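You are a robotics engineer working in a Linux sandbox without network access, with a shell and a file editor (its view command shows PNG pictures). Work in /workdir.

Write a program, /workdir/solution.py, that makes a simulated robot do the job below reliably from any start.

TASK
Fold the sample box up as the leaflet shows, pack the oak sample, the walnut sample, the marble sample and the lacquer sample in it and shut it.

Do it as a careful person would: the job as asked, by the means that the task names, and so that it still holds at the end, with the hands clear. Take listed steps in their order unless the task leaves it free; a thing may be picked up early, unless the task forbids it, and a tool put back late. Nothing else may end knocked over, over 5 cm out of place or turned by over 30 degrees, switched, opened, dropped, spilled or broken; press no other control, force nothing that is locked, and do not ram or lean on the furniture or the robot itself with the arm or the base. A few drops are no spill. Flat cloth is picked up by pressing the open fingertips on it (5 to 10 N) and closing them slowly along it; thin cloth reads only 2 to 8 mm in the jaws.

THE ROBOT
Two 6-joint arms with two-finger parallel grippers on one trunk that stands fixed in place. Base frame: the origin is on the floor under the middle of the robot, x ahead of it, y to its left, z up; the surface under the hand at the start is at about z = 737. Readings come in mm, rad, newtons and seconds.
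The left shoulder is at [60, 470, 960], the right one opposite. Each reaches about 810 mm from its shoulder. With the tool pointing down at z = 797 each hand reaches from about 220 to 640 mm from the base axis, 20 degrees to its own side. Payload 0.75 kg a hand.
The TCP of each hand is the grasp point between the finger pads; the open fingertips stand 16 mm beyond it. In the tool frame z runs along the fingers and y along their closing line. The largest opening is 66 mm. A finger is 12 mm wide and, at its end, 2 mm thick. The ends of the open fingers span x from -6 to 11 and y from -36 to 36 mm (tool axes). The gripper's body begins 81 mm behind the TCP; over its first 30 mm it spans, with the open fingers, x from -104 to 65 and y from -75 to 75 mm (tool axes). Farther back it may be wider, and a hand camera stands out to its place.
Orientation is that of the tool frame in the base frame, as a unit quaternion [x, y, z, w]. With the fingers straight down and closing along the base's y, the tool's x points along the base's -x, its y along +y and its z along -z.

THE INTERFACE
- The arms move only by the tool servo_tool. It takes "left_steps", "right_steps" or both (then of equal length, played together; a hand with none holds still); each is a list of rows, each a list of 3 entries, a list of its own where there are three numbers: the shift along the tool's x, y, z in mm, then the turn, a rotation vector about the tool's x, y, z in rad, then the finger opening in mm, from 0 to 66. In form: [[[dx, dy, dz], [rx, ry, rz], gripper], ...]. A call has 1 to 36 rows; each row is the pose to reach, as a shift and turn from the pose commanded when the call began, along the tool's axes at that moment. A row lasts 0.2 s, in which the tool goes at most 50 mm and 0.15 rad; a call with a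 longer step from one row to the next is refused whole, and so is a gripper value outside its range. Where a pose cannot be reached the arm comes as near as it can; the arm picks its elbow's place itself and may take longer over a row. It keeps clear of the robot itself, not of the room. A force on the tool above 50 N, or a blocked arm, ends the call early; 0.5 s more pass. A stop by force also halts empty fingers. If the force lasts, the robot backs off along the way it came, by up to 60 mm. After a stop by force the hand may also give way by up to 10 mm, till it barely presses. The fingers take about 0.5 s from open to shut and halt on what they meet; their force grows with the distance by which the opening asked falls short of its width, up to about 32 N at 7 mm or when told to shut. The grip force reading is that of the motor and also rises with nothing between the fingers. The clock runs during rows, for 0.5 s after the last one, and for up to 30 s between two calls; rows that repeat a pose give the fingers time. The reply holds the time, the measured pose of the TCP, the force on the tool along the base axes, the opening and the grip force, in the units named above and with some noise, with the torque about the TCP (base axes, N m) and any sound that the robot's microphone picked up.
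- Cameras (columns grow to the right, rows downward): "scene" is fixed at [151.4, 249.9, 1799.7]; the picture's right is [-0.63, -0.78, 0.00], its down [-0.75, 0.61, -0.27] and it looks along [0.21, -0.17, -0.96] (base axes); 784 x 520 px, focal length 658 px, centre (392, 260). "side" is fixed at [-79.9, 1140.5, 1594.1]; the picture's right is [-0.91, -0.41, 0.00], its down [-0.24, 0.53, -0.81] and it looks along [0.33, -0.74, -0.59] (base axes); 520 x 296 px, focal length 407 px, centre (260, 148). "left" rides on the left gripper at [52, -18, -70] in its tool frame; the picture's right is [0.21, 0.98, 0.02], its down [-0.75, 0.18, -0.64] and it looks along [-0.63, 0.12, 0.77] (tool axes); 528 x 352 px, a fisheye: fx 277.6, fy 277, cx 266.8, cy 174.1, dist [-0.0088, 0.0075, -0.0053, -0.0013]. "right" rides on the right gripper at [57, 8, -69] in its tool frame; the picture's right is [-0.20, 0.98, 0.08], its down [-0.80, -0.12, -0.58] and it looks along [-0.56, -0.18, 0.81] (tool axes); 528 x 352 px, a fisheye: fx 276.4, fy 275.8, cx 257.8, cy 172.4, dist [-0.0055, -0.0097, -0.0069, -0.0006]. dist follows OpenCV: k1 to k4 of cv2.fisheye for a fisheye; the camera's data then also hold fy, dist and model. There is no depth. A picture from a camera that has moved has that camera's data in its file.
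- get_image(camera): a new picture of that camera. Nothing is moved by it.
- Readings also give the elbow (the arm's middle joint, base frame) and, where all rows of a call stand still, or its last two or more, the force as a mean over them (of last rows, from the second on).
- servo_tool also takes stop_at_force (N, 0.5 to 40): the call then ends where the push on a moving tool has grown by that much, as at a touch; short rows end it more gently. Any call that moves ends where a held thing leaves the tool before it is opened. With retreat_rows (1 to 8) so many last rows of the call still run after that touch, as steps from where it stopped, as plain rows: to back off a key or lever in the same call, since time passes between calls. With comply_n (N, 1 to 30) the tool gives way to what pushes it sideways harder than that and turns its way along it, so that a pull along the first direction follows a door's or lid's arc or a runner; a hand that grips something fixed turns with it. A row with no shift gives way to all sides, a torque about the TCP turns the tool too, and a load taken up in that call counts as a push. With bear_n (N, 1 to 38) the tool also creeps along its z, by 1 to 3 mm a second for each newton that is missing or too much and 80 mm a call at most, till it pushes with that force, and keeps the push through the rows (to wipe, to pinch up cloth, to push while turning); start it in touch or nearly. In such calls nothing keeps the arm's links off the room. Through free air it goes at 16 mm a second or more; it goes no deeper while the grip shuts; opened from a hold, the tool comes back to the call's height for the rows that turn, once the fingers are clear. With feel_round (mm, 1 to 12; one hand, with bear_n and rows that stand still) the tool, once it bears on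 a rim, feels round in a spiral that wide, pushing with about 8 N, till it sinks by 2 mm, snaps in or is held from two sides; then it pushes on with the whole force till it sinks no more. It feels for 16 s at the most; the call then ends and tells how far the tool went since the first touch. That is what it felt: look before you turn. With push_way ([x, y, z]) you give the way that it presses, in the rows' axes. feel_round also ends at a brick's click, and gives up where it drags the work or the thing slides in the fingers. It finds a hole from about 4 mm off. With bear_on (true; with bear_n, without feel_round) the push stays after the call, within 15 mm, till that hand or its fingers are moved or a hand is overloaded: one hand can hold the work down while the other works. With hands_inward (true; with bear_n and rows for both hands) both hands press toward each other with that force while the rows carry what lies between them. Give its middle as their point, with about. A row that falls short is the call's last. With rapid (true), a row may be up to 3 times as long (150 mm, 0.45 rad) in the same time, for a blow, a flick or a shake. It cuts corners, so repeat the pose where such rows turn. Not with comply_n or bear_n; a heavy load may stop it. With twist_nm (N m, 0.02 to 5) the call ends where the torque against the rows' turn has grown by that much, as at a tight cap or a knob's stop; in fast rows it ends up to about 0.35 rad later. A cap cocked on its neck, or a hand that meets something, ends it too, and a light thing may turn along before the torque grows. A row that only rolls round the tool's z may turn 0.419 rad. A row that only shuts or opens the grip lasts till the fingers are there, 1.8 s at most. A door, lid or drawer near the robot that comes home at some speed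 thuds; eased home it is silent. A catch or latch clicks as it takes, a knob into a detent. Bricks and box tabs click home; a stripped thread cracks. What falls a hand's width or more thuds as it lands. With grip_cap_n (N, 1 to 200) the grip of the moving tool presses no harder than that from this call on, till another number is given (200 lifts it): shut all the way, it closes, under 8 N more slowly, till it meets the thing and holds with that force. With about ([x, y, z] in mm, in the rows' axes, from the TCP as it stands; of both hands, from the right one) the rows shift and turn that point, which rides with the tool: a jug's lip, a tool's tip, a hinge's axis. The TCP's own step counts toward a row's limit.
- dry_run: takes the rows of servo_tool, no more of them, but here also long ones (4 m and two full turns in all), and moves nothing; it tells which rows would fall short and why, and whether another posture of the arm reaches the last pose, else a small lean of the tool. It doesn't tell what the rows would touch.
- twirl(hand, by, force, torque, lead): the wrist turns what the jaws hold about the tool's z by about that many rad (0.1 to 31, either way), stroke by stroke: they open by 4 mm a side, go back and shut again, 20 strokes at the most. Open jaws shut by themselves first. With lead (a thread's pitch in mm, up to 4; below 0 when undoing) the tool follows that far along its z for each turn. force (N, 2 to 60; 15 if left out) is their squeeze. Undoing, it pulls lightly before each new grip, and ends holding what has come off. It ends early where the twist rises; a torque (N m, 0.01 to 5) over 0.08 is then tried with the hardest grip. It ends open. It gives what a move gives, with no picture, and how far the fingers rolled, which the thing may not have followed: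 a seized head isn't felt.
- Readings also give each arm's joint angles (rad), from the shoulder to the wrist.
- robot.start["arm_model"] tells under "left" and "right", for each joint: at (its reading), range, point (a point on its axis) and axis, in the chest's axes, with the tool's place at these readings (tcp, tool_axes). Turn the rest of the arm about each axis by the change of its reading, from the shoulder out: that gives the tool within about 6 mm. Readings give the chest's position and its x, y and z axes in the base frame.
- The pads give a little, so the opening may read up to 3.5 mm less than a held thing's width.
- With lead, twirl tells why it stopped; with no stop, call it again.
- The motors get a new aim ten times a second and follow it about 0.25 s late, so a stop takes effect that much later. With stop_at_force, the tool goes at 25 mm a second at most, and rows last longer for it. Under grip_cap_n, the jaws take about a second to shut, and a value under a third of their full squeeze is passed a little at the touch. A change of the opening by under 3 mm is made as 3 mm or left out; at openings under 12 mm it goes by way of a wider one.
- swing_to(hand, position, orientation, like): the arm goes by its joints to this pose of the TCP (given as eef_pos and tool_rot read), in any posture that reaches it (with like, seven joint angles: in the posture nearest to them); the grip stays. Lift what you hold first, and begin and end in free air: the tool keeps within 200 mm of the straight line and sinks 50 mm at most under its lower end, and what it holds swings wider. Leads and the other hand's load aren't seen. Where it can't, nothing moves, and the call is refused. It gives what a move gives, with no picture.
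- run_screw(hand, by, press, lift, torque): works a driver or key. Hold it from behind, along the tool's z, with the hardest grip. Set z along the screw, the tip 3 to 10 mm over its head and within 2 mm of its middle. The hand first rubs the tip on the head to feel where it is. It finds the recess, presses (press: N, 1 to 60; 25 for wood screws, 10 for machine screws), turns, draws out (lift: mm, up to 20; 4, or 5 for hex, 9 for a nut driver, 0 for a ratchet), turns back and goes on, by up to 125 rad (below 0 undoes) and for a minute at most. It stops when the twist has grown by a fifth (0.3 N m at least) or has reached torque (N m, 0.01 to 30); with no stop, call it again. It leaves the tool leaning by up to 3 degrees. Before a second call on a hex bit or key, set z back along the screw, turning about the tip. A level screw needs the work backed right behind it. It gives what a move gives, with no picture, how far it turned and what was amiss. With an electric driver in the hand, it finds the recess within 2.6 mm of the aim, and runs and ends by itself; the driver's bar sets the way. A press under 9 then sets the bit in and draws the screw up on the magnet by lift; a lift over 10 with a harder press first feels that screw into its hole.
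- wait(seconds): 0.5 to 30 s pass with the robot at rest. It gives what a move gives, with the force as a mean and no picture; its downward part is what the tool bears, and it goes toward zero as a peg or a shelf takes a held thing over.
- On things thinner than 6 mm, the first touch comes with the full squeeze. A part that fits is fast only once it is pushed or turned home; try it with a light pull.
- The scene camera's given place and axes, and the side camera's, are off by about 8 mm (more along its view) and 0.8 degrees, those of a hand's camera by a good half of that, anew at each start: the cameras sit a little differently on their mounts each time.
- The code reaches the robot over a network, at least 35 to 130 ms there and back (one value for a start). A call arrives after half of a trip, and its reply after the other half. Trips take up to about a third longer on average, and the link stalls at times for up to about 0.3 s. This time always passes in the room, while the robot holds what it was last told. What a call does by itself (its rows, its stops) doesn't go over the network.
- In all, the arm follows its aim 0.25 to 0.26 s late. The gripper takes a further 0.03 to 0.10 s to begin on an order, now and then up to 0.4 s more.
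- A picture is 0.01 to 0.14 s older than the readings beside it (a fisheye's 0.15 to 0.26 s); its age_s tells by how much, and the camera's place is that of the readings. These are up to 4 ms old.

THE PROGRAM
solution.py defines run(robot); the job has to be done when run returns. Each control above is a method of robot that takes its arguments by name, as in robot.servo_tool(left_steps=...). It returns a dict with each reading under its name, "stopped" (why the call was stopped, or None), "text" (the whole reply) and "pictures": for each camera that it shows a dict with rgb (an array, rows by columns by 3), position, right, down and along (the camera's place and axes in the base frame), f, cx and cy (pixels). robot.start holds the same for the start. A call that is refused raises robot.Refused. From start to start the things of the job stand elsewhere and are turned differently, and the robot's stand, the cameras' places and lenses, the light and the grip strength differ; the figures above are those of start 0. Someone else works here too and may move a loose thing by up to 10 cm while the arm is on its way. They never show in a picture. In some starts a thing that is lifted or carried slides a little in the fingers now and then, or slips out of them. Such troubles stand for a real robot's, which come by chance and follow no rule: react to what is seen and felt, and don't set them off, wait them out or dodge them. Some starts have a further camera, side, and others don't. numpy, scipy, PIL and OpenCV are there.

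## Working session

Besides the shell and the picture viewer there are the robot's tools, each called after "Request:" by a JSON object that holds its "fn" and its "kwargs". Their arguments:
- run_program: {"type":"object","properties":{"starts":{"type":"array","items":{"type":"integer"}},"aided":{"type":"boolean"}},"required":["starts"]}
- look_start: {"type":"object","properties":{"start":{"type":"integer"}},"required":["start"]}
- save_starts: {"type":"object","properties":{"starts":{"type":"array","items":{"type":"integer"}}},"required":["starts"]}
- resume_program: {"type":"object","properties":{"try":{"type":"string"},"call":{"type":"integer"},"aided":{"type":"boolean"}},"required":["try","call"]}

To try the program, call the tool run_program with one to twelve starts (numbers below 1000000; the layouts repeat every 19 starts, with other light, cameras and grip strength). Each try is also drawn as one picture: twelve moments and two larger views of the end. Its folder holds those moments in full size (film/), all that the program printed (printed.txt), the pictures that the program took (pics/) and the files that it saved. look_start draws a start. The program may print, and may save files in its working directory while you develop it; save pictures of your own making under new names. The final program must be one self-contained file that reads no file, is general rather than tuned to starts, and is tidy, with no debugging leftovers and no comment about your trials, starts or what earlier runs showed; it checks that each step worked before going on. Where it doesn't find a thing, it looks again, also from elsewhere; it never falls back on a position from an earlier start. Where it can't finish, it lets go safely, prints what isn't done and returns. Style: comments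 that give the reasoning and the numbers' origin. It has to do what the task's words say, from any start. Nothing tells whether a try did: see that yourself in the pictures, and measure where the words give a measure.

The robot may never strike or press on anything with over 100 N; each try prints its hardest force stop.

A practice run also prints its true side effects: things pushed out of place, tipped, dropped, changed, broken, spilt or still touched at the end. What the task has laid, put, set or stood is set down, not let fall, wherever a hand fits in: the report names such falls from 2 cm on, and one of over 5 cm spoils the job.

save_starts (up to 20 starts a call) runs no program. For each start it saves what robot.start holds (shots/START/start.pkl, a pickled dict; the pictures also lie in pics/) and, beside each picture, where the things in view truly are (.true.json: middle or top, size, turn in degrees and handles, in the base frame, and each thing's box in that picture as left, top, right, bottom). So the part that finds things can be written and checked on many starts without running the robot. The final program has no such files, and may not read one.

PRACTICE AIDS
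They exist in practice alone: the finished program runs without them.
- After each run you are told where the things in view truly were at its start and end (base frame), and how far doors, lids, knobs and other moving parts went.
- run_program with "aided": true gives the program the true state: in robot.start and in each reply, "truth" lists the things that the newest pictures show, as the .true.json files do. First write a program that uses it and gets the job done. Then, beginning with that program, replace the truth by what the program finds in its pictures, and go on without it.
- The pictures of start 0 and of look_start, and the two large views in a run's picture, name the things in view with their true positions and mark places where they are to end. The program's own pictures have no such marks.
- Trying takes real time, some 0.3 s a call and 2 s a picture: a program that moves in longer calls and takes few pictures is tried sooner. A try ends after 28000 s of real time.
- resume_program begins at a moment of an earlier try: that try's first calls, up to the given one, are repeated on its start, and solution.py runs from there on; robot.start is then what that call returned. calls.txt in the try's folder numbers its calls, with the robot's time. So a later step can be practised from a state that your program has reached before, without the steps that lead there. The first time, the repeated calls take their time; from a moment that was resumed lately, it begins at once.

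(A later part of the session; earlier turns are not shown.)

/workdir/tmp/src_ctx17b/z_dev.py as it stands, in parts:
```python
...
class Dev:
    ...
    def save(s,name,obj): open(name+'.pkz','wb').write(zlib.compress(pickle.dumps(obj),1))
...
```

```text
truly, parts that move: sample box inner wall turns from 90 (shut) to 0 (open) degrees: 0 at the start, -0.3 to 124.3 on the way, 91.6 at the end; sample box left side turns from 90 (shut) to 0 (open) degrees: 0 at the start, 0 to 137.1 on the way, 89.6 at the end; sample box left front ear turns from 90 (shut) to 0 (open) degrees: -0 at the start, -5.4 to 143.8 on the way, 89.6 at the end; sample box wall top turns from 90 (shut) to 0 (open) degrees: -0 at the start, -0 to 93.9 on the way, 87.5 at the end; sample box front wall turns from 90 (shut) to 0 (open) degrees: -0 at the start, -0.1 to 90.6 on the way, 89.4 at the end; sample box left back ear turns from 90 (shut) to 0 (open) degrees: 0 at the start, -5.4 to 155.7 on the way, 89.4 at the end; sample box back wall turns from 90 (shut) to 0 (open) degrees: -0 at the start, -1.5 to 90.6 on the way, 87.4 at the end; sample box right side turns from 90 (shut) to 0 (open) degrees: 0 at the start, 0 to 132.5 on the way, 89.6 at the end

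start 3006: the program ran to its end; ended at 1775 s after 749 calls; force stops 0; side effects: none; picture: runs/137_start3006/film.png
truly, at the start (base frame, mm): sample box middle [411.0, 118.0, 733.0], turned 6.0 degrees; oak sample middle [558.0, -128.0, 740.0], turned 19.0 degrees; sample box inside top [411.0, 120.0, 734.0], turned 6.0 degrees; walnut sample middle [422.0, -217.0, 740.0], turned -43.0 degrees; marble sample middle [517.0, -280.0, 740.0], turned -156.0 degrees; lacquer sample middle [331.0, -157.0, 740.0], turned 121.0 degrees; sample box left side middle [296.0, 105.0, 733.0], turned to 0.0 degrees (shut 90.0, open 0.0); sample box left front ear middle [309.0, -6.0, 733.0], turned to -0.0 degrees (shut 90.0, open 0.0); sample box front wall middle [424.0, 8.0, 733.0], turned to -0.0 degrees (shut 90.0, open 0.0); sample box left back ear middle [284.0, 215.0, 733.0], turned to 0.0 degrees (shut 90.0, open 0.0); sample box wall top middle [427.0, -19.0, 733.0], turned to -0.0 degrees (shut 90.0, open 0.0); sample box inner wall middle [430.0, -46.0, 733.0], turned to 0.0 degrees (shut 90.0, open 0.0); sample box back wall middle [399.0, 229.0, 733.0], turned to -0.0 degrees (shut 90.0, open 0.0); sample box right side middle [526.0, 131.0, 733.0], turned to 0.0 degrees (shut 90.0, open 0.0); sample box right front ear middle [539.0, 20.0, 733.0], turned to -0.0 degrees (shut 90.0, open 0.0); sample box left lid wing middle [281.0, 325.0, 733.0], turned to 0.0 degrees (shut 90.0, open 0.0)
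truly, at the end (base frame, mm): sample box middle [403.0, -28.0, 733.0], turned -1.0 degrees; oak sample middle [438.0, 9.0, 743.0], turned -2.0 degrees; sample box inside top [403.0, -27.0, 734.0], turned -1.0 degrees; walnut sample middle [372.0, 12.0, 743.0], turned -1.0 degrees; marble sample middle [369.0, -61.0, 743.0], turned 178.0 degrees; lacquer sample middle [438.0, -61.0, 743.0], turned 178.0 degrees; sample box wall top middle [401.0, -112.0, 781.0], turned to 89.9 degrees (shut 90.0, open 0.0); sample box left front ear middle [339.0, -110.0, 757.0], turned to 89.6 degrees (shut 90.0, open 0.0); sample box front wall middle [401.0, -115.0, 757.0], turned to 89.4 degrees (shut 90.0, open 0.0); sample box inner wall middle [401.0, -108.0, 757.0], turned to 89.3 degrees (shut 90.0, open 0.0); sample box lid flap middle [402.0, -103.0, 761.0], turned to 86.9 degrees (shut 90.0, open 0.0); sample box right front ear middle [464.0, -113.0, 757.0], turned to 89.6 degrees (shut 90.0, open 0.0); sample box left back ear middle [341.0, 57.0, 757.0], turned to 89.4 degrees (shut 90.0, open 0.0); sample box back wall middle [405.0, 59.0, 757.0], turned to 87.4 degrees (shut 90.0, open 0.0); sample box left side middle [312.0, -26.0, 757.0], turned to 89.6 degrees (shut 90.0, open 0.0); sample box left lid wing middle [317.0, -22.0, 762.0], turned to 92.5 degrees (shut 90.0, open 0.0)
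truly, parts that move: sample box left side turns from 90 (shut) to 0 (open) degrees: 0 at the start, 0 to 135.2 on the way, 89.6 at the end; sample box left front ear turns from 90 (shut) to 0 (open) degrees: -0 at the start, -1.7 to 143.9 on the way, 89.6 at the end; sample box front wall turns from 90 (shut) to 0 (open) degrees: -0 at the start, -0.1 to 93.4 on the way, 89.4 at the end; sample box left back ear turns from 90 (shut) to 0 (open) degrees: 0 at the start, -1.7 to 155.8 on the way, 89.4 at the end; sample box wall top turns from 90 (shut) to 0 (open) degrees: -0 at the start, -0 to 93.9 on the way, 89.9 at the end; sample box inner wall turns from 90 (shut) to 0 (open) degrees: 0 at the start, -0.3 to 125.3 on the way, 89.3 at the end; sample box back wall turns from 90 (shut) to 0 (open) degrees: -0 at the start, -1.5 to 90.6 on the way, 87.4 at the end; sample box right side turns from 90 (shut) to 0 (open) degrees: 0 at the start, 0 to 136.3 on the way, 89.6 at the end

start 3007: the program ran to its end; ended at 2135 s after 989 calls; force stops 0; side effects: none; picture: runs/137_start3007/film.png
truly, at the start (base frame, mm): sample box middle [304.0, 249.0, 746.0], turned 48.0 degrees; oak sample middle [579.0, 3.0, 753.0], turned 156.0 degrees; sample box inside top [303.0, 250.0, 748.0], turned 48.0 degrees; walnut sample middle [547.0, -100.0, 753.0], turned -81.0 degrees; marble sample middle [604.0, 117.0, 753.0], turned -145.0 degrees; lacquer sample middle [442.0, -23.0, 753.0], turned 88.0 degrees; sample box left front ear middle [311.0, 88.0, 746.0], turned to -0.0 degrees (shut 90.0, open 0.0); sample box front wall middle [387.0, 176.0, 746.0], turned to -0.0 degrees (shut 90.0, open 0.0); sample box right side middle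 [381.0, 336.0, 746.0], turned to 0.0 degrees (shut 90.0, open 0.0); sample box right front ear middle [465.0, 261.0, 746.0], turned to -0.0 degrees (shut 90.0, open 0.0); sample box wall top middle [407.0, 157.0, 746.0], turned to -0.0 degrees (shut 90.0, open 0.0); sample box inner wall middle [427.0, 140.0, 746.0], turned to 0.0 degrees (shut 90.0, open 0.0); sample box back wall middle [221.0, 323.0, 746.0], turned to -0.0 degrees (shut 90.0, open 0.0); sample box left side middle [227.0, 163.0, 746.0], turned to 0.0 degrees (shut 90.0, open 0.0); sample box right back ear middle [298.0, 409.0, 746.0], turned to 0.0 degrees (shut 90.0, open 0.0); sample box left back ear middle [145.0, 236.0, 746.0], turned to 0.0 degrees (shut 90.0, open 0.0)
truly, at the end (base frame, mm): sample box middle [403.0, -7.0, 746.0], turned 9.0 degrees; oak sample middle [433.0, 36.0, 756.0], turned -171.0 degrees; sample box inside top [403.0, -6.0, 748.0], turned 9.0 degrees; walnut sample middle [366.0, 29.0, 756.0], turned 9.0 degrees; marble sample middle [604.0, 177.0, 753.0], turned -120.0 degrees; lacquer sample middle [612.0, -150.0, 753.0], turned 120.0 degrees; sample box lid flap middle [365.0, 247.0, 884.0], turned to 65.8 degrees (shut 90.0, open 0.0); sample box left lid wing middle [290.0, 164.0, 837.0], turned to 92.4 degrees (shut 90.0, open 0.0); sample box lid middle [375.0, 184.0, 819.0], turned to -0.7 degrees (shut 90.0, open 0.0); sample box right lid wing middle [462.0, 189.0, 837.0], turned to 90.1 degrees (shut 90.0, open 0.0); leaflet middle [492.0, 554.0, 877.0], turned -49.0 degrees; sample box left front ear middle [354.0, -99.0, 771.0], turned to 89.6 degrees (shut 90.0, open 0.0); sample box wall top middle [416.0, -90.0, 794.0], turned to 88.6 degrees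 (shut 90.0, open 0.0); sample box back wall middle [388.0, 98.0, 760.0], turned to 34.8 degrees (shut 90.0, open 0.0); sample box front wall middle [416.0, -93.0, 770.0], turned to 89.4 degrees (shut 90.0, open 0.0); sample box left back ear middle [327.0, 64.0, 770.0], turned to 92.0 degrees (shut 90.0, open 0.0)
truly, parts that move: sample box left front ear turns from 90 (shut) to 0 (open) degrees: -0 at the start, -1.9 to 142.8 on the way, 89.6 at the end; sample box front wall turns from 90 (shut) to 0 (open) degrees: -0 at the start, -0.1 to 90.9 on the way, 89.4 at the end; sample box right side turns from 90 (shut) to 0 (open) degrees: 0 at the start, 0 to 134.5 on the way, 89.6 at the end; sample box right front ear turns from 90 (shut) to 0 (open) degrees: -0 at the start, -0.9 to 151.3 on the way, 89.6 at the end; sample box wall top turns from 90 (shut) to 0 (open) degrees: -0 at the start, -0 to 93.9 on the way, 88.6 at the end; sample box inner wall turns from 90 (shut) to 0 (open) degrees: 0 at the start, -0.4 to 124.3 on the way, 90.6 at the end; sample box back wall turns from 90 (shut) to 0 (open) degrees: -0 at the start, -1.9 to 38.2 on the way, 34.8 at the end; sample box left side turns from 90 (shut) to 0 (open) degrees: 0 at the start, 0 to 135.3 on the way, 89.6 at the end
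Could not pack the walnut sample: the walnut sample was not recognised from close by.
Not done: pack the walnut sample; pack the marble sample; pack the lacquer sample; shut the box

start 3008: the program ran to its end; ended at 1839 s after 789 calls; force stops 0; side effects: none; picture: runs/137_start3008/film.png
truly, at the start (base frame, mm): sample box middle [345.0, 307.0, 740.0], turned 17.0 degrees; oak sample middle [500.0, 26.0, 748.0], turned -1.0 degrees; sample box inside top [344.0, 308.0, 742.0], turned 17.0 degrees; walnut sample middle [383.0, -49.0, 748.0], turned -178.0 degrees; marble sample middle [270.0, -27.0, 748.0], turned 157.0 degrees; lacquer sample middle [477.0, -122.0, 748.0], turned 107.0 degrees; sample box back wall middle [312.0, 413.0, 740.0], turned to -0.0 degrees (shut 90.0, open 0.0); sample box right side middle [455.0, 341.0, 740.0], turned to 0.0 degrees (shut 90.0, open 0.0); sample box left side middle [234.0, 273.0, 740.0], turned to 0.0 degrees (shut 90.0, open 0.0); sample box front wall middle [377.0, 201.0, 740.0], turned to -0.0 degrees (shut 90.0, open 0.0); sample box right back ear middle [422.0, 446.0, 740.0], turned to 0.0 degrees (shut 90.0, open 0.0); sample box left back ear middle [202.0, 378.0, 740.0], turned to 0.0 degrees (shut 90.0, open 0.0); sample box wall top middle [385.0, 175.0, 740.0], turned to -0.0 degrees (shut 90.0, open 0.0); sample box right front ear middle [488.0, 233.0, 740.0], turned to -0.0 degrees (shut 90.0, open 0.0); sample box left front ear middle [267.0, 165.0, 740.0], turned to -0.0 degrees (shut 90.0, open 0.0); sample box inner wall middle [393.0, 149.0, 740.0], turned to 0.0 degrees (shut 90.0, open 0.0)
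truly, at the end (base frame, mm): sample box middle [396.0, -30.0, 740.0], turned 1.0 degrees; oak sample middle [430.0, 15.0, 751.0], turned 2.0 degrees; sample box inside top [396.0, -28.0, 742.0], turned 1.0 degrees; walnut sample middle [362.0, 11.0, 751.0], turned -178.0 degrees; marble sample middle [365.0, -57.0, 751.0], turned -177.0 degrees; lacquer sample middle [430.0, -58.0, 751.0], turned -179.0 degrees; sample box left front ear middle [335.0, -114.0, 765.0], turned to 89.6 degrees (shut 90.0, open 0.0); sample box wall top middle [397.0, -113.0, 788.0], turned to 89.7 degrees (shut 90.0, open 0.0); sample box front wall middle [397.0, -117.0, 764.0], turned to 89.4 degrees (shut 90.0, open 0.0); sample box inner wall middle [397.0, -110.0, 765.0], turned to 89.4 degrees (shut 90.0, open 0.0); sample box lid flap middle [397.0, -105.0, 767.0], turned to 86.5 degrees (shut 90.0, open 0.0); sample box right front ear middle [459.0, -112.0, 765.0], turned to 89.6 degrees (shut 90.0, open 0.0); leaflet middle [648.0, 406.0, 871.0], turned -76.0 degrees; sample box left back ear middle [330.0, 53.0, 764.0], turned to 89.4 degrees (shut 90.0, open 0.0); sample box back wall middle [394.0, 58.0, 764.0], turned to 87.4 degrees (shut 90.0, open 0.0); sample box left side middle [304.0, -31.0, 764.0], turned to 89.6 degrees (shut 90.0, open 0.0)
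truly, parts that move: sample box back wall turns from 90 (shut) to 0 (open) degrees: -0 at the start, -0.5 to 90.6 on the way, 87.4 at the end; sample box right side turns from 90 (shut) to 0 (open) degrees: 0 at the start, 0 to 135.5 on the way, 89.6 at the end; sample box left side turns from 90 (shut) to 0 (open) degrees: 0 at the start, 0 to 135.7 on the way, 89.6 at the end; sample box front wall turns from 90 (shut) to 0 (open) degrees: -0 at the start, -0.1 to 93.6 on the way, 89.4 at the end; sample box right back ear turns from 90 (shut) to 0 (open) degrees: 0 at the start, -2.2 to 158 on the way, 89.4 at the end; sample box left back ear turns from 90 (shut) to 0 (open) degrees: 0 at the start, -2.6 to 154.2 on the way, 89.4 at the end; sample box wall top turns from 90 (shut) to 0 (open) degrees: -0 at the start, -0 to 93.8 on the way, 89.7 at the end; sample box right front ear turns from 90 (shut) to 0 (open) degrees: -0 at the start, -2.2 to 146.6 on the way, 89.6 at the end

start 3009: the program ran to its end; ended at 1749 s after 758 calls; force stops 0; side effects: none; picture: runs/137_start3009/film.png
truly, at the start (base frame, mm): sample box middle [379.0, 164.0, 734.0], turned 13.0 degrees; oak sample middle [431.0, -102.0, 741.0], turned 3.0 degrees; sample box inside top [379.0, 166.0, 735.0], turned 13.0 degrees; walnut sample middle [492.0, -225.0, 741.0], turned -179.0 degrees; marble sample middle [391.0, -264.0, 741.0], turned -126.0 degrees; lacquer sample middle [316.0, -112.0, 741.0], turned 12.0 degrees; sample box right side middle [492.0, 190.0, 734.0], turned to 0.0 degrees (shut 90.0, open 0.0); sample box back wall middle [355.0, 272.0, 734.0], turned to -0.0 degrees (shut 90.0, open 0.0); sample box front wall middle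 [403.0, 56.0, 734.0], turned to -0.0 degrees (shut 90.0, open 0.0); sample box left side middle [266.0, 139.0, 734.0], turned to 0.0 degrees (shut 90.0, open 0.0); sample box wall top middle [409.0, 29.0, 734.0], turned to -0.0 degrees (shut 90.0, open 0.0); sample box right back ear middle [467.0, 297.0, 734.0], turned to 0.0 degrees (shut 90.0, open 0.0); sample box right front ear middle [516.0, 80.0, 734.0], turned to -0.0 degrees (shut 90.0, open 0.0); sample box left back ear middle [242.0, 246.0, 734.0], turned to 0.0 degrees (shut 90.0, open 0.0); sample box inner wall middle [415.0, 3.0, 734.0], turned to 0.0 degrees (shut 90.0, open 0.0); sample box left front ear middle [291.0, 29.0, 734.0], turned to -0.0 degrees (shut 90.0, open 0.0)
truly, at the end (base frame, mm): sample box middle [402.0, -30.0, 734.0], turned 0.0 degrees; oak sample middle [435.0, 10.0, 744.0], turned 1.0 degrees; sample box inside top [402.0, -29.0, 735.0], turned 0.0 degrees; walnut sample middle [371.0, 8.0, 744.0], turned 179.0 degrees; marble sample middle [435.0, -61.0, 744.0], turned 0.0 degrees; lacquer sample middle [368.0, -69.0, 744.0], turned -1.0 degrees; sample box wall top middle [403.0, -114.0, 782.0], turned to 88.6 degrees (shut 90.0, open 0.0); sample box left front ear middle [340.0, -114.0, 758.0], turned to 89.6 degrees (shut 90.0, open 0.0); sample box front wall middle [403.0, -117.0, 758.0], turned to 89.4 degrees (shut 90.0, open 0.0); sample box inner wall middle [403.0, -110.0, 758.0], turned to 90.6 degrees (shut 90.0, open 0.0); sample box lid flap middle [402.0, -106.0, 760.0], turned to 86.3 degrees (shut 90.0, open 0.0); sample box right front ear middle [465.0, -113.0, 758.0], turned to 89.6 degrees (shut 90.0, open 0.0); sample box left back ear middle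 [337.0, 53.0, 758.0], turned to 89.4 degrees (shut 90.0, open 0.0); sample box back wall middle [402.0, 57.0, 758.0], turned to 87.4 degrees (shut 90.0, open 0.0); sample box left side middle [310.0, -31.0, 758.0], turned to 89.6 degrees (shut 90.0, open 0.0); sample box left lid wing middle [316.0, -27.0, 762.0], turned to 92.2 degrees (shut 90.0, open 0.0)
truly, parts that move: sample box right side turns from 90 (shut) to 0 (open) degrees: 0 at the start, 0 to 134.1 on the way, 89.6 at the end; sample box back wall turns from 90 (shut) to 0 (open) degrees: -0 at the start, -2.6 to 90.6 on the way, 87.4 at the end; sample box front wall turns from 90 (shut) to 0 (open) degrees: -0 at the start, -0.1 to 90.6 on the way, 89.4 at the end; sample box left side turns from 90 (shut) to 0 (open) degrees: 0 at the start, 0 to 136.7 on the way, 89.6 at the end; sample box wall top turns from 90 (shut) to 0 (open) degrees: -0 at the start, -0.1 to 94 on the way, 88.6 at the end; sample box right back ear turns from 90 (shut) to 0 (open) degrees: 0 at the start, 0 to 158 on the way, 89.4 at the end; sample box right front ear turns from 90 (shut) to 0 (open) degrees: -0 at the start, -0.1 to 146.2 on the way, 89.6 at the end; sample box left back ear turns from 90 (shut) to 0 (open) degrees: 0 at the start, -4.5 to 155.2 on the way, 89.4 at the end
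```

```bash
cd /workdir && ls runs/137_start3003 runs/137_start3003/film && ls runs/137_start3003/pics | tail -40 && echo && ls runs/137_start3007/pics | tail -120 | grep png | tr '\n' ' '
```

```text
runs/137_start3003:
calls.txt
film
film.png
pics
printed.txt
solution.py

runs/137_start3003/film:
00_0s.png
01_47s.png
02_101s.png
03_150s.png
04_229s.png
05_361s.png
06_575s.png
07_764s.png
08_945s.png
09_1104s.png
10_1368s.png
11_1679s.png
623_left.json
623_left.png
625_left.json
625_left.png
630_right.json
630_right.png
633_right.json
633_right.png
647_right.json
647_right.png
649_right.json
649_right.png
652_right.json
652_right.png
667_right.json
667_right.png
669_right.json
669_right.png
672_right.json
672_right.png
686_right.json
686_right.png
688_right.json
688_right.png
692_right.json
692_right.png
705_right.json
705_right.png
714_left.json
714_left.png
716_left.json
716_left.png
724_right.json
724_right.png
729_right.json
729_right.png
750_right.json
750_right.png
752_right.json
752_right.png

881_left.png 883_scene.png 885_left.png 887_scene.png 889_left.png 891_scene.png 893_left.png 895_left.png 897_left.png 899_left.png 901_left.png 903_scene.png 905_left.png 907_scene.png 909_left.png 911_scene.png 913_left.png 915_left.png 917_left.png 919_left.png 921_left.png 923_scene.png 925_left.png 927_scene.png 929_left.png 931_scene.png 933_left.png 935_left.png 937_left.png 939_left.png 941_left.png 943_scene.png 945_left.png 947_scene.png 949_left.png 951_scene.png 953_left.png 955_left.png 957_left.png 959_left.png 961_left.png 963_scene.png 965_left.png 967_scene.png 969_left.png 971_scene.png 973_left.png 975_left.png 977_left.png 979_left.png 981_left.png 983_scene.png 985_left.png 987_scene.png 989_left.png 991_scene.png 993_left.png 995_left.png 997_left.png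 999_left.png 
```

View /workdir/runs/137_start3003/film.png

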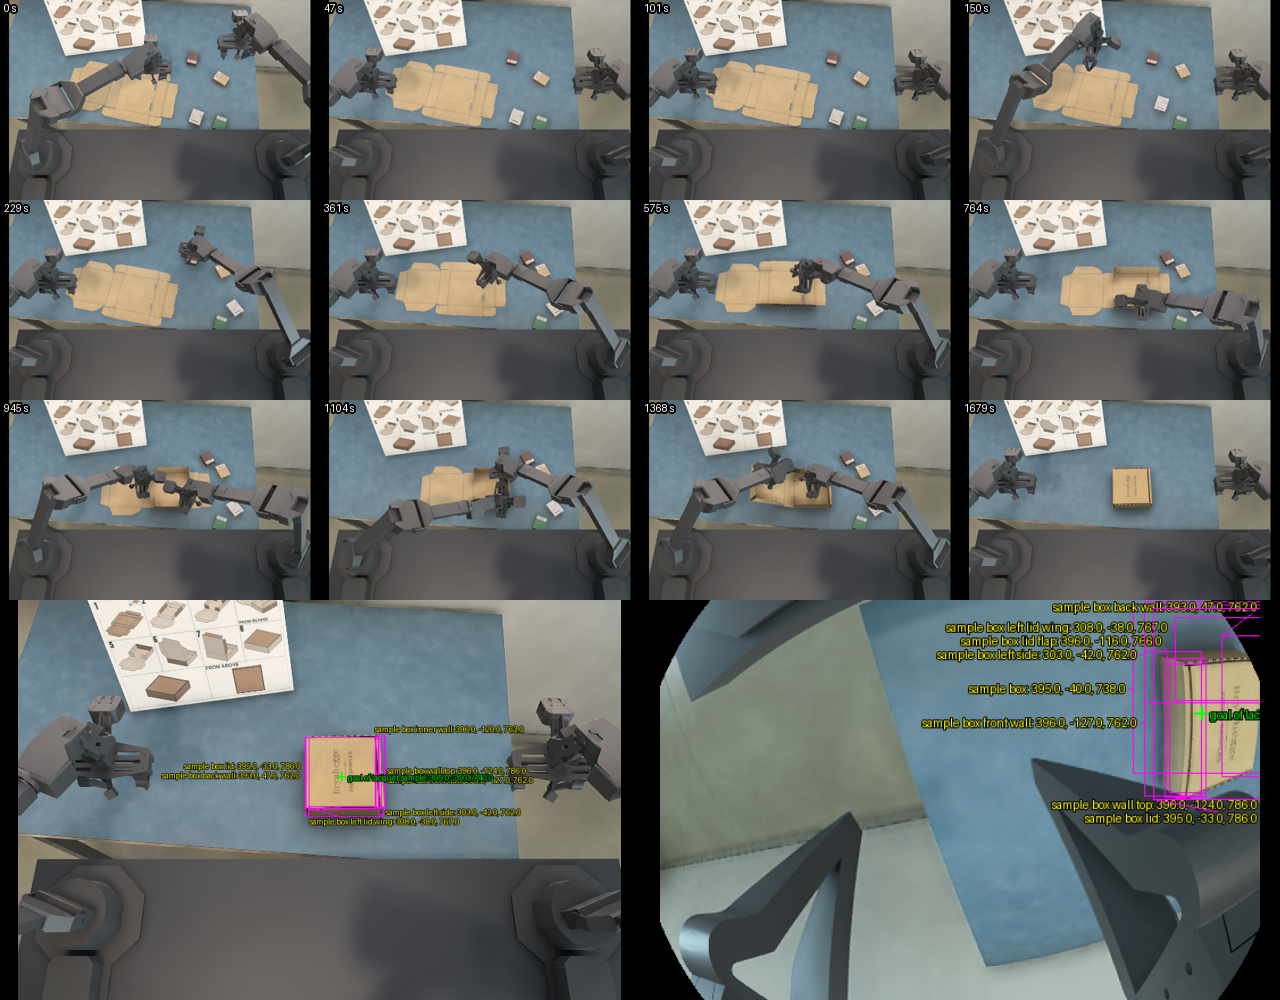

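```bash
cd /workdir && sed -n 195,481p src/f_pack.py
```

```text
            if misses[-1] > 10:
                jammed.append(RIM[index])
                DEV.log("JAMMED", misses[-1])  # DEV
            bench.blank.place, bench.blank.yaw = reached.place, reached.yaw
            bench.leave(way.arm, UP * 70)
            bench.look(way.arm, 70)
            return True
    return False


def haul_box(bench, goal):
    """Draw the box to `goal` by a side wall; tells whether one stood within reach."""
    blank, rig = bench.blank, bench.rig

    def make(side, y, lean, flip):
        outward = PANELS[side].outward
        return [place.folded(blank.angle).pinch(side, 126 * cos_sin(outward) + (0, y), outward, lean, flip, 30)
                for place in (blank, goal)]

    options = list(product([side for side in SIDES if blank.angle[side] > 65], (0, 40, -40), LEANS, FLIPS))
    ways = [way for arm in rig.arms for way in rig.ways(
        arm, make, options, lambda side, y, lean, flip: 0.05 * abs(y) + 0.3 * abs(lean), bench.things() - [0, 0, 0, 8])]
    if ways:
        way = bench.alone("draw the box along", ways)
        arm, (start, end) = way.arm, [opened(pose, 0) for pose in way.poses]
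        bench.reach(way, UP * 45)
        rig.move(arm, [start], dwell=3, touching=True, grip_cap_n=200)
        # Lifted a little, the wall cannot press the floor on the table.
        rig.move(arm, [shifted(start, 3 * UP), shifted(end, 3 * UP), end], step=8, turn=0.05, touching=True)
        DEV.state(bench, "pushed by haul", arm)  # DEV
        rig.move(arm, way.poses[1:], dwell=3, touching=True)
        blank.place, blank.yaw = goal.place, goal.yaw
        bench.leave(arm, UP * 45)
        bench.look(arm, 70)
    return bool(ways)


def slide_box(bench, wanted, leeway):
    """Bring the box to a working place, unless it is within `leeway` mm of it."""
    blank, goal, jammed = bench.blank, working_place(bench, wanted), []

    def astray():
        return max(norm(goal.place - blank.place), 3 * abs(wrap(goal.yaw - blank.yaw)))

    for count in range(10):
        if astray() < (8 + count if count else leeway):
            break
        DEV.log("goal", goal.place, goal.yaw)  # DEV
        clear_samples(bench, [wanted, RIGHT_PLACE])
        if not (haul_box(bench, goal) or push_blank(bench, goal, jammed)):
            break
    if astray() > 30:
        raise Setback("the blank does not get to its place")


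def clear_samples(bench, stops):
    """Put aside the samples that lie where the blank will pass or the hands will work."""
    grid, places = WORK_AREA, [working_place(bench, stop) for stop in stops]
    rims = [place.folded(bench.blank.angle).rim()[0] for place in [bench.blank, *places]]
    swept = sum(filled(grid.uv(rim), grid.shape) for ends in zip(rims, rims[1:]) for rim in np.linspace(*ends, 12))
    for stop, place in zip(stops, places):
        cv2.fillConvexPoly(swept, grid.uv(place.to_base([(x, y, 0) for x, y in stop.clear])).astype(np.int32), 1)
    free = distance_map(swept)

    def in_the_way(name):
        # At first each gets a wide berth; later it is moved only if it lies well in the blank's way.
        return Table.read(free, sample_balls([bench.samples[name]])).min() < (1 if name in bench.put_aside else 26)

    for name in sorted(bench.samples, key=lambda name: bench.samples[name].p[1]):
        if in_the_way(name):
            sight_sample(bench, name)
        if in_the_way(name):
            # The raised lid will be in the left hand's way, so the right hand's places go first.
            bring(bench, name, lambda: (spare_places(bench, name, free, [bench.rig.right])
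                                        or spare_places(bench, name, free, [bench.rig.left])))
        bench.put_aside.add(name)


def spare_places(bench, name, free, arms):
    """Places for a sample that all `arms` reach, the handiest first; `free` maps the room there is."""
    table, sample = bench.table, bench.samples[name]
    others = sample_balls([other for other in bench.samples.values() if other is not sample])
    places = []
    for p in WORK_AREA.at_height(table.z)[::2, ::2][((free > 28) & (table.inside > 36)
                                                     & (table.from_stand > 65))[::2, ::2]]:
        far = max(norm((arm.shoulder - p)[:2]) for arm in arms)
        if p[0] > PLATFORM_X + 60 and 250 < far < 695:
            # Lengthwise toward the shoulder, a leaning hand can take it from farther off.
            place = sample._replace(p=p, yaw=bearing(sum(arm.shoulder - p for arm in arms)) + 90)
            jaws = np.column_stack([sample_points(place, [(-36, 0, 5), (36, 0, 5)]), (12, 12)])
            room = gap(np.vstack([sample_balls([place]), jaws]), others)
            cramped = max(36 - table.read(free, sample_balls([place])).min(), 0)
            if room > 8 and cramped < 18:
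                places.append((0.1 * norm(p - sample.p) + 0.5 * max(far - 560, 0)
                               + 0.3 * max(p[1], 0) - min(room, 16) + 0.3 * cramped ** 2, place))
    return [place for _, place in sorted(places, key=lambda entry: entry[0])[:120:4]]


def carry_ways(bench, name, goal):
    """Ways to take a sample by its long sides and to put it down at `goal`."""
    blank, start, walls = bench.blank, bench.samples[name], bench.blank.balls()
    others = [other for other in (*bench.samples.values(), *bench.packed.values()) if other is not start]
    along, inward = level(start.yaw + 90), min([arm.shoulder - start.p for arm in bench.rig.arms], key=norm)
    # Close to the robot, it is taken nearer to its outer end.
    off, leans = np.clip((PLATFORM_X + 58 - start.p[0]) / 2, 0, 14) * np.sign(along[0]), (0, 12, -12, 24, -24, 36, -36)
    if norm(inward[:2]) > 695 and norm(goal.p - blank.place) > 90:
        # Leaning too low for the box, a hand gets 730 mm from its shoulder and can fetch it by its near end.
        off, leans = np.clip(norm(inward[:2]) - 710, 0, 22) * np.sign(along @ inward), (*leans, 43, -43, 50, -50)

    def make(lean, tilt, flip, half_turns):
        def at(p, part, width):
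            yaw = start.yaw + part * (wrap(2 * (goal.yaw - start.yaw)) / 2 + 180 * half_turns)
            return Blank(p, yaw).touch(vec(0, off, 2 + OPEN / 2 * np.radians(abs(tilt))), 0, lean, tilt, flip, width)

        return [at(start.p + UP * 35, 0, OPEN), at(start.p, 0, OPEN),
                *[at(p, part, start.size[0]) for p, part in zip(places, parts)], at(goal.p, 1, start.size[0] + 6)]

    # It goes straight or else round the raised lid, and is turned on the last stretch.
    behind = min(blank.to_box(start.p)[1], 330)
    for detour in [[]] + [blank.to_base([(x, behind, 0), (x, 40, 0)]) for x in (-165, 165) if behind > 60]:
        corners = [start.p, *detour, goal.p]
        stretches = [np.linspace(a, b, int(norm(b - a) / 30) + 4) for a, b in zip(corners, corners[1:])]
        places = np.vstack(stretches)
        parts = np.r_[np.zeros(len(places) - len(stretches[-1])), np.linspace(0, 1, len(stretches[-1]))]
        # It is carried low, just over the other samples, and higher only to clear the walls.
        near_wall = cdist(places[:, :2], walls[walls[:, 2] < start.p[2] + 55, :2]).min(axis=1, initial=np.inf) < 70
        places[:, 2] = start.p[2] + np.where(near_wall, 62, 30)
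        if gap(np.column_stack([places + UP * 42, np.full(len(places), 45)]), walls) > 0:
            ways = [way for arm in bench.rig.arms for way in bench.rig.ways(
                arm, make, product(leans, (0, 10, -10), FLIPS, (0, 1, -1)),
                lambda lean, tilt, flip, half_turns: 0.25 * abs(lean) + 1.5 * abs(tilt) + 2 * abs(half_turns),
                np.vstack([walls, sample_balls(others)]) - [0, 0, 0, 6])]
            if ways:
                return ways
    return []


def carry(bench, name, goal, ways):
    rig = bench.rig
    way = bench.alone(f"carry the {name} sample", ways)
    arm = way.arm
    bench.reach(way, UP * 30)
    from_above = bench.samples[name]
    if respot(bench, name, bench.picture(arm)) > 15:
        raise Setback(f"the {name} sample has moved")
    if bench.samples[name].score < min(from_above.score, 0.78):  # partly hidden from here
        bench.samples[name] = from_above
    ways = [other for other in carry_ways(bench, name, goal)
            if other.arm is arm and abs(other.q - way.q).max() < 0.5]
    _, down, *carried, put = rig.best(ways, f"take the {name} sample").poses
    rig.move(arm, [shifted(down, UP * 26)], step=15)
    rig.settle(arm)
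    # Far out, the calibration may be 6 mm off in height, so the hand feels for the table.
    rig.move(arm, [down], step=6, touching=True)
    arm.push = -7 * UP
    rig.move(arm, [shifted(down, -3 * UP)], dwell=1)
    DEV.state(bench, "down", arm)  # DEV
    arm.push, rise = np.zeros(3), arm.pose.p[2] + 2 - down.p[2]
    if rise > 10:
        raise Setback(f"a finger came down on the {name} sample")
    down = shifted(down, UP * rise)
    rig.move(arm, [down], touching=True)
    rig.move(arm, [opened(down, 33)], dwell=4, touching=True, grip_cap_n=200)
    put = shifted(put, put.R[:, 0] * ((arm.pose.p - down.p) @ down.R[:, 0]))
    DEV.state(bench, "gripped", arm)  # DEV
    width = arm.width
    if not 38 < width < 56:
        raise Setback(f"the {name} sample was not gripped")
    try:
        for stretch in (carried[:1], carried[1:], carried[-1:], [put]):
            rig.move(arm, [opened(pose, 0) for pose in stretch], step=12, touching=stretch[0] is put)
            if arm.width < width - 10:
                raise Setback(f"the {name} sample slipped out of the fingers")
    except Setback:
        if arm.width >= width - 10:  # still held, so it goes back to where it lay
            rig.move(arm, [opened(carried[0]._replace(p=vec(*carried[0].p[:2], arm.goal.p[2])), 0),
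                           opened(down, 0)], step=12, touching=True)
        raise
    DEV.state(bench, "put", arm)  # DEV
    rig.move(arm, [opened(put, width + 9)], dwell=3, touching=True)
    bench.samples[name] = goal
    bench.leave(arm, UP * 65)
    DEV.sample(name, goal, goal.p)  # DEV


def carry_to_any(bench, name, goals):
    """Carry a sample to the first goal that a hand can take it to; tells whether there was one."""
    for goal in goals:
        ways = carry_ways(bench, name, goal)
        if ways:
            carry(bench, name, goal, ways)
            return True
    return False


def bring(bench, name, goals):
    """Carry a sample to one of `goals()`.

    If no hand can, it is put where the nearer hand gets a better hold of it, and if that
    does not help, it is passed to the other hand: beside the blank, or else on it.
    """
    near, far = sorted(bench.rig.arms, key=lambda arm: norm(arm.shoulder - bench.samples[name].p))
    for arms in ([near], [near, far], [far], []):
        if carry_to_any(bench, name, goals()):
            return
        rooms = [beside_card(bench.blank), within_card(bench.blank)][:len(arms)]
        places = [place for free in rooms for place in spare_places(bench, name, free, arms)]
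        if not carry_to_any(bench, name, places) and arms == [near]:
            steer_sample(bench, name, near)
        sight_sample(bench, name)
    raise Setback(f"no hand can carry the {name} sample")


def steer_sample(bench, name, arm):
    """Push a sample that lies too far off, or too near the robot, to where it can be gripped.

    A hand gets to such places only if it leans, and in a grip it can lean only along the
    sample. Pushed at one end, off its middle, the sample goes in a curve: it turns by the
    push's offset over the square of its half diagonal, some 5 degrees in 9 mm.
    """
    table, sample = bench.table, bench.samples[name]
    others = np.vstack([bench.blank.balls(),
                        sample_balls([other for other in bench.samples.values() if other is not sample])])
    from_blank = beside_card(bench.blank)

    def curve(end, side):
        places = [sample]
        for _ in range(8):
            places.append(sample._replace(p=sample_points(places[-1], (0, -9 * end, 0)),
                                          yaw=places[-1].yaw - 5 * end * side))
        return places

    def make(end, side, lean, flip):
        # The hand tilts so that the other fingertip passes over the sample.
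        def at(place, off=0, z=6):
            return Blank(place.p, place.yaw).touch(vec(14 * side, (sample.size[1] / 2 + off) * end, z),
                                                   90 * end, lean, -25, flip, 44, 1)

        return [at(sample, 9, 26), at(sample, 9), *map(at, curve(end, side))]

    def cost(end, side, lean, flip):
        places = curve(end, side)
        balls = sample_balls(places[4:])
        room = min(gap(balls, others), table.read(table.inside, balls).min(),
                   *[table.read(distances, balls).min() - 16 for distances in (table.from_stand, from_blank)])
        return norm((places[-1].p[:2] - (380, 230 * arm.side)) * (3, 1)) + 0.2 * abs(lean) + 4 * max(-room, 0)

    ways = bench.rig.ways(arm, make, product((1, -1), (1, -1), range(-52, 53, 13), FLIPS), cost, others - [0, 0, 0, 6])
    if ways:
        way = bench.alone(f"push the {name} sample", ways)
        bench.reach(way, -50 * way.poses[0].R[:, 2])
        bench.rig.move(arm, way.poses[1:], step=6, touching=True)
        DEV.state(bench, "steered", arm)  # DEV
        bench.samples[name] = curve(*way.option[:2])[-1]
        bench.leave(arm, 15 * UP - 50 * arm.goal.R[:, 2])


FLAP_LINE = -72  # in the box frame, 2 mm behind where the flap comes down


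def pack(bench, name):
    """Put a sample on the box's floor, clear of where the flap and the wings come down."""
    blank = bench.blank

    def slots():
        # The front row goes midway between the back row and the flap.
        packed, free = [blank.to_box(other.p) - (0, other.size[1] / 2, 0) for other in bench.packed.values()], []
        for x in (33, -33):
            fronts = [y for other_x, y, _ in packed if other_x * x > 0]
            if len(fronts) < 2:
                free.append((x, (fronts[0] + FLAP_LINE) / 2 if fronts else 39, CARD))
        return [bench.samples[name]._replace(p=blank.to_base(place), yaw=blank.yaw)
                for place in sorted(free, key=lambda place: -place[1])]

    def stowed():
        sight_sample(bench, name)
        sample = bench.samples[name]
        corners = sample_points(sample, vec(*product((-0.5, 0.5), (-0.5, 0.5), [0])) * sample.size)
        ys = blank.to_box(corners)[:, 1]
        return (any(norm(sample.p - slot.p) < 12 for slot in slots()) and abs(wrap(2 * (sample.yaw - blank.yaw))) < 30
                and ys.min() > (FLAP_LINE if ys.mean() < 0 else -2))  # the front row needs 70 mm

    if not stowed():
        bring(bench, name, slots)
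        if not stowed():
            raise Setback(f"the {name} sample does not lie in its place in the box")
    bench.packed[name] = bench.samples.pop(name)
```

```bash
cd /workdir && ls runs/137_start3003/pics | grep png | sort -n | tail -22 | tr '\n' ' '; echo; ls runs/137_start3007/pics | grep png | sort -n | tail -150 | head -50 | tr '\n' ' '; sed -n 1,135p src/f_pack.py
```

```text
610_left.png 612_left.png 623_left.png 625_left.png 630_right.png 633_right.png 647_right.png 649_right.png 652_right.png 667_right.png 669_right.png 672_right.png 686_right.png 688_right.png 692_right.png 705_right.png 714_left.png 716_left.png 724_right.png 729_right.png 750_right.png 752_right.png 
518_left.png 520_left.png 523_right.png 526_right.png 528_right.png 549_right.png 551_right.png 567_right.png 569_right.png 579_right.png 581_right.png 598_right.png 600_right.png 623_right.png 625_right.png 632_right.png 635_right.png 693_right.png 695_right.png 722_left.png 724_left.png 732_left.png 734_left.png 746_left.png 748_left.png 760_left.png 762_left.png 772_left.png 774_left.png 779_right.png 785_right.png 800_right.png 802_right.png 806_right.png 821_right.png 823_scene.png 825_left.png 827_scene.png 829_left.png 831_scene.png 833_left.png 835_left.png 837_left.png 839_left.png 841_left.png 843_scene.png 845_left.png 847_scene.png 849_left.png 851_scene.png 

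# ---------------------------------------------------------------- making room and packing

# Where the box is worked on: first well within the left hand's reach, then within the
# right's (about 590 mm from a shoulder at this height). `borne` are the points of the box
# frame that have to be `inset` mm within the table's edge: where fingers press and samples lie.
# `clear` outlines where fingers go low beside the blank: at the sides, then in front.
Place = namedtuple("Place", "x y yaw borne clear inset", defaults=[8])
LEFT_PLACE = Place(404, 76, 0, mirrored([(40, -60), (95, 0), (95, 60), (10, 200)]), mirrored([(160, -70), (160, 70)]))
RIGHT_PLACE = Place(392, -35, 0, mirrored([(10, -140), (60, -60), (60, 87), (10, 300)]),
                    mirrored([(30, -300), (45, -180)]))
# The middle of the blank's area, and the area's mean distance from there.
DRAG_MIDDLE, DRAG_RADIUS = vec(0, 68, 0), 160


def take_stock(bench):
    """Find the blank, the table, the leaflet's stand and the samples."""
    for arm in bench.rig.arms:
        bench.rest(arm)
    views = [bench.picture()] + [bench.view_from(arm, vec(330, 250 * arm.side, 1170),
                                                 vec(420, 150 * arm.side, TABLE_Z)) for arm in bench.rig.arms]
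    for view in views:
        view.learn_colours(WORK_AREA.at_height(TABLE_Z))
    search_blank(views, bench.blank, range(-180, 180, 4))
    # Views from different heights and rolls tell the joints' errors apart.
    views = bench.survey([(250, 330, 0), (70, 380, -80), (-100, 330, -130),
                          (-280, 380, 0), (-100, 300, 80), (70, 280, 130)])
    scene = bench.picture()
    if place_fixed_camera(scene, bench.blank):
        bench.scene_camera = scene.p, scene.R
        scene.develop()
        views.append(scene)
    bench.table = Table(views, bench.blank)
    bench.rig.obstacles = bench.table.obstacles
    found = spot_samples(views, bench.table, bench.blank, SAMPLE_AREA)
    bench.samples = name_samples(found, list(SAMPLE_COLOURS))
    for name in SAMPLE_COLOURS:
        if name not in bench.samples:
            search_sample(bench, name)


def view_over(bench, place, height, roll=0):
    """A picture from straight over a place; the right hand takes it unless the left is much nearer."""
    arm = min(bench.rig.arms, key=lambda arm: norm(arm.shoulder - place) + 50 * arm.side)
    if bench.holder:
        bench.let_go()
    bench.rest(bench.rig.other(arm))
    return bench.view_from(arm, place + UP * height, place, roll)


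def around(place, reach):
    return Grid(place[:2] - reach, place[:2] + reach + 1, 1.5)


def search_sample(bench, name):
    """Look for a sample all over the table, with more pictures each time, and then on the card."""
    def finds():
        for arm in bench.rig.arms:
            bench.rest(arm)
        views = []
        for y in (None, -300, -50, 150, 400):
            views.append(bench.picture() if y is None else view_over(bench, vec(430, y, TABLE_Z), 390))
            yield spot_samples(views, bench.table, bench.blank, SAMPLE_AREA)
        for place in bench.blank.to_base([(0, y, 0) for y in (0, -70, 200)]):
            yield spot_on_card(view_over(bench, place, 250), bench.blank, around(place, 150))

    known = {other: sample.p for other, sample in {**bench.samples, **bench.packed}.items() if other != name}
    for found in finds():
        found = name_samples([sample for sample in found if all(norm(sample.p - p) > 30 for p in known.values())],
                             [other for other in SAMPLE_COLOURS if other not in known])
        if name in found:
            bench.samples[name] = found[name]
            return
    raise Setback(f"the {name} sample was not found")


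def respot(bench, name, view):
    """Update a sample from a close view; tells how far it lay from where it was thought."""
    old = bench.samples[name].p
    found = (spot_samples([view], bench.table, bench.blank, around(old, 75))
             + spot_on_card(view, bench.blank, around(old, 75)))
    found = [sample for sample in found if norm(sample.p - old) < 35]
    if not found:
        DEV.log("respot failed", name, found)  # DEV
        return np.inf
    bench.samples[name] = found[0]
    DEV.sample(name, found[0], old)  # DEV
    return norm(found[0].p - old)


def sight_sample(bench, name):
    """See exactly where a sample lies now, since it may have been moved."""
    for roll in (0, 60, -60):
        if respot(bench, name, view_over(bench, bench.samples[name].p, 230, roll)) < np.inf:
            return
        search_sample(bench, name)
    raise Setback(f"the {name} sample was not recognised from close by")


def working_place(bench, wanted):
    """The blank as near to a wanted place as the table and the leaflet's stand allow."""
    table, z = bench.table, bench.blank.place[2]
    borne, clear = (np.pad(points, [(0, 0), (0, 1)]) for points in (wanted.borne, wanted.clear))
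    changes = sorted(product(range(-16, 81, 8), range(-24, 161, 8), range(-12, 45, 4)),
                     key=lambda change: norm(vec(*change) * [1.3 if change[0] > 0 else 3, 1, 2.5]))
    for change in changes:
        x, y, yaw = np.add(wanted[:3], change)
        blank = Blank((x, y, z), yaw)
        if all(table.read(distances, blank.to_base(points)).min() >= least for distances, points, least in (
                (table.inside, borne, wanted.inset), (table.from_stand, RIM, 25), (table.from_stand, clear, 50))):
            return blank
    raise GiveUp("the table has no room for the blank within reach of both hands")


def pushes(bench, goal):
    """Pushes on the blank's edge, those that bring it nearest to `goal` first.

    A thing that drags on the table goes along the push and turns by the push's moment
    about its middle. If it is also pressed where it is pushed, it goes without turning,
    and the push may slant much more. Each push is a rim point's index, whether it
    presses, and the blank's places on its way.
    """
    blank, table = bench.blank, bench.table
    rim, outward, _ = blank.rim()
    outline, samples = blank.to_box(rim[::3]), sample_balls(bench.samples.values())
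    beside = table.read(beside_card(blank), rim + 14 * outward)
    raised = rim[:, 2] > blank.place[2] + CARD
    from_raised = cdist((rim + 7 * outward)[:, :2], rim[raised, :2]).min(axis=1, initial=np.inf)
    straight = norm(sum(np.roll(outward, k, axis=0) for k in (-1, 0, 1))) > 2.9

    def room(place):
        points = place.to_base(outline)
        return min(table.read(table.from_stand, points).min(), gap(np.pad(points, [(0, 0), (0, 1)]), samples),
                   table.read(table.inside, place.to_base(DRAG_MIDDLE)) - 70)
```

```bash
cd /workdir && cat src/c_table.py
```

```text
# ---------------------------------------------------------------- table and samples

def well_exposed(views):
    return [view for view in views if not view.dazzled] or views


def merged(views, grid, heights):
    """Map of 1 where things lie at all of the heights, -1 for bare table, 0 for unseen."""
    total = weights = 1e-9
    for view in views:
        places = [view.project(grid.at_height(z)) for z in heights]
        seen = np.all([sample_at(view.hidden, uv, 1) == 0 for uv in places], axis=0)
        # A near camera shows more detail.
        weight = seen * (view.focal[0] / norm(grid.at_height(heights[0]) - view.p)) ** 4
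        total = total + weight * np.min([sample_at(view.thing, uv) for uv in places], axis=0)
        weights = weights + weight
    return np.float32(total / weights * (weights > 1e-6))


def distance_map(mask):
    return WORK_AREA.cell * ndimage.distance_transform_edt(mask == 0)


def beside_card(blank):
    """Map of the distance from the blank."""
    return distance_map(filled(WORK_AREA.uv(blank.rim()[0]), WORK_AREA.shape))


def within_card(blank):
    """Map of the distance from the edge of the panels that lie flat, measured inward."""
    flat = np.array([blank.height(panel) < 6 for panel in PANELS])[RIM_OWNER, None]
    return distance_map(1 - filled(WORK_AREA.uv(np.where(flat, blank.rim()[0], blank.place)), WORK_AREA.shape))


def largest_part(mask):
    labels, count = ndimage.label(mask)
    return labels == 1 + np.argmax(np.bincount(labels.ravel(), minlength=2)[1:]) if count else mask


def stand_balls(stand, table_z):
    """Balls over the stand's footprint and along its rim.

    It rises by 265 mm over 193 mm from its foot, the longest edge that faces the robot.
    """
    spots, cells = WORK_AREA.xy[stand], np.argwhere(stand)
    depths = [spots @ cos_sin(bearing(spots.mean(axis=0)) + turn) for turn in range(-60, 61, 2)]
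    depth = max((depth - depth.min() for depth in depths), key=lambda depth: (depth < 15).sum())
    on_rim = ~ndimage.binary_erosion(stand)[stand] & (cells % 3 == 0).any(axis=1)
    chosen = ((cells % 4 == 0).all(axis=1) | on_rim) & (depth < 193) & (spots[:, 0] < 760)
    return vec(*[(*spot, table_z + z, 14) for spot, top in zip(spots[chosen], 1.4 * depth[chosen])
                 for z in np.arange(top - 6, -7, -60)[:2]]).reshape(-1, 4)


class Table:
    """Where the table's top is, and what stands on it besides the blank and the samples."""

    def __init__(self, views, blank):
        grid = WORK_AREA
        self.z = blank.place[2]
        things = merged(well_exposed(views), grid, [self.z])
        covered = ndimage.binary_dilation(filled(grid.uv(blank.rim()[0]), grid.shape))
        bare = ndimage.binary_opening(things < -0.3, iterations=2)
        bare &= largest_part(bare | ndimage.binary_dilation(covered, iterations=2))
        top = np.zeros(grid.shape, np.uint8)
        cv2.fillConvexPoly(top, cv2.convexHull(np.argwhere(bare | covered)[:, ::-1].astype(np.int32)), 1)
        # Distance from the table's edge, negative beyond it.
        self.inside = distance_map(1 - top) - distance_map(top)
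        # Whatever is wider than two samples is the leaflet's stand.
        stand = ndimage.binary_closing(things > 0.3, iterations=1) & (top > 0) & ~covered
        stand &= ndimage.binary_dilation(ndimage.binary_erosion(stand, iterations=10),
                                         np.ones((3, 3)), iterations=14)
        stand = ndimage.binary_fill_holes(stand)
        stand[-1, -1] = True  # so that distances exist even without a stand
        self.from_stand = distance_map(stand)
        self.obstacles = stand_balls(stand, self.z)

    def bare(self, blank):
        """Points of the top that neither the blank nor the stand cover."""
        covered = filled(WORK_AREA.uv(blank.rim()[0]), WORK_AREA.shape)
        return WORK_AREA.at_height(self.z)[(self.inside > 5) & (self.from_stand > 10) & (covered == 0)][None]

    @staticmethod
    def read(distances, points):
        cells = np.round(WORK_AREA.uv(points)[..., ::-1]).astype(int)
        cells = np.clip(cells, 0, np.subtract(WORK_AREA.shape, 1))
        return distances[cells[..., 0], cells[..., 1]]


# `yaw` is the bearing of a sample's short sides, along which the jaws close on it.
Sample = namedtuple("Sample", "p yaw size colour score")
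SAMPLE_SIZE = vec(47, 60, 18)
SAMPLE_AREA = Grid((150, -540), (780, 700), 3)
# Red and blue against green, and lightness against the table, as logarithms; these
# are means over pictures in various light. The order is the one of the task.
SAMPLE_COLOURS = {"oak": vec(0.13, -0.32, 0.3), "walnut": vec(0.25, -0.26, -0.3),
                  "marble": vec(0, -0.03, 0.52), "lacquer": vec(-0.27, -0.16, 0.03)}


def sample_points(sample, offsets):
    """Points given along a sample's short side, its long side and up from its foot."""
    return sample.p + np.asarray(offsets, float) @ rot_z(sample.yaw).T


def sample_balls(samples):
    middles = [sample_points(sample, list(product((-13, 13), (-20, 0, 20), [5]))) for sample in samples]
    return np.vstack([NO_BALLS] + [np.column_stack([points, np.full(6, 16)]) for points in middles])


def spot_blocks(views, grid, z, match):
    """Blocks of a sample's size, the best matches first.

    `match(yaw, outside)` scores every cell of the grid as a block's middle; `outside`
    tells how far the cells around a block lie beyond its long and its short sides.
    """
    offsets = Grid((-48, -48), (49, 49), grid.cell).xy
    shapes = list(product((0.94, 1, 1.06, 1.12), range(0, 180, 4)))
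    scores = [match(yaw, abs(offsets @ rot_z(yaw)[:2, :2]) - SAMPLE_SIZE[:2] * scale / 2) for scale, yaw in shapes]
    score, shape, found = np.max(scores, axis=0), np.argmax(scores, axis=0), []
    while score.max() > 0.55:
        cell = np.unravel_index(score.argmax(), score.shape)
        scale, yaw = shapes[shape[cell]]
        sample = Sample(vec(*grid.xy[cell], z), yaw, SAMPLE_SIZE * scale, None, score.max())
        top = sample_points(sample, Grid((-16, -22), (17, 23), 4).at_height(SAMPLE_SIZE[2]))
        colours = np.vstack([view.seen_at(view.colour, top) for view in views])
        if len(colours):
            found.append(sample._replace(colour=np.median(colours, axis=0)))
        score[norm(grid.xy - sample.p[:2]) < 44] = 0
    return found


def spot_samples(views, table, blank, grid):
    """The samples that lie on the bare table."""
    views = well_exposed(views)
    things = merged(views, grid, [table.z + 2, table.z + SAMPLE_SIZE[2] - 2])
    elsewhere = ((table.read(table.inside, grid.xy) < -8) | (table.read(table.from_stand, grid.xy) == 0)
                 | (filled(grid.uv(blank.rim()[0]), grid.shape) > 0))
    things[elsewhere] = -0.2

    def match(yaw, outside):
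        block = np.interp(outside.max(axis=2), [-2, 1], [1, 0])
        ring = np.interp(outside.max(axis=2), [0, 2, 6, 8], [0, 1, 1, 0])
        return cv2.filter2D(things, -1, 0.65 * block / block.sum() - 0.35 * ring / ring.sum())

    return spot_blocks(views, grid, table.z, match)


def spot_on_card(view, blank, grid):
    """The samples that lie on flat card. Oak has the card's colour, so they are told by their outlines."""
    z = blank.place[2] + CARD
    uv = view.project(grid.at_height(z + SAMPLE_SIZE[2]))
    dx, dy = np.gradient(sample_at(view.colour, uv) * [1.5, 1.5, 1], grid.cell, axis=(0, 1))
    # Edges as complex numbers: their angle is twice the direction, their size up to 1.
    edges = ((dx + 1j * dy) ** 2).sum(axis=2) / ((dx ** 2 + dy ** 2).sum(axis=2) + 0.02 ** 2)
    hidden = sample_at(view.hidden, uv, 1) > 0

    def match(yaw, outside):
        along = (edges * np.exp(-2j * np.radians(yaw))).real
        sides = np.maximum(1.5 - abs(outside), 0) * (outside[..., ::-1] < 0)
        return np.min([cv2.filter2D(np.where(hidden, 0.4, along * sign), -1, sides[..., k] / sides[..., k].sum())
                       for k, sign in enumerate((1, -1))], axis=0)

    return [sample for sample in spot_blocks([view], grid, z, match) if Table.read(within_card(blank), sample.p) > 15]


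def name_samples(found, names):
    """Give each name to the block whose colour fits it, all names taken together."""
    unlike = vec(*[[norm((sample.colour - SAMPLE_COLOURS[name]) * [1, 1, 0.5]) + 0.5 * (1 - sample.score)
                    for sample in found] for name in names]).reshape(len(names), len(found))
    return {names[i]: found[j] for i, j in zip(*linear_sum_assignment(unlike)) if unlike[i, j] < 0.45}
```

```bash
cd /workdir && python3 -c "
from PIL import Image
fs=['runs/137_start3003/pics/686_right.png','runs/137_start3003/pics/705_right.png']+['runs/137_start3007/pics/%s.png'%n for n in ('800_right','821_right','823_scene','825_left','829_left','833_left','841_left')]
W=Image.new('RGB',(528*3,352*3))
for i,f in enumerate(fs):
    W.paste(Image.open(f).convert('RGB').resize((528,352)),(528*(i%3),352*(i//3)))
W.save('tmp/m137.png')
"
```

```text
(no output)
```

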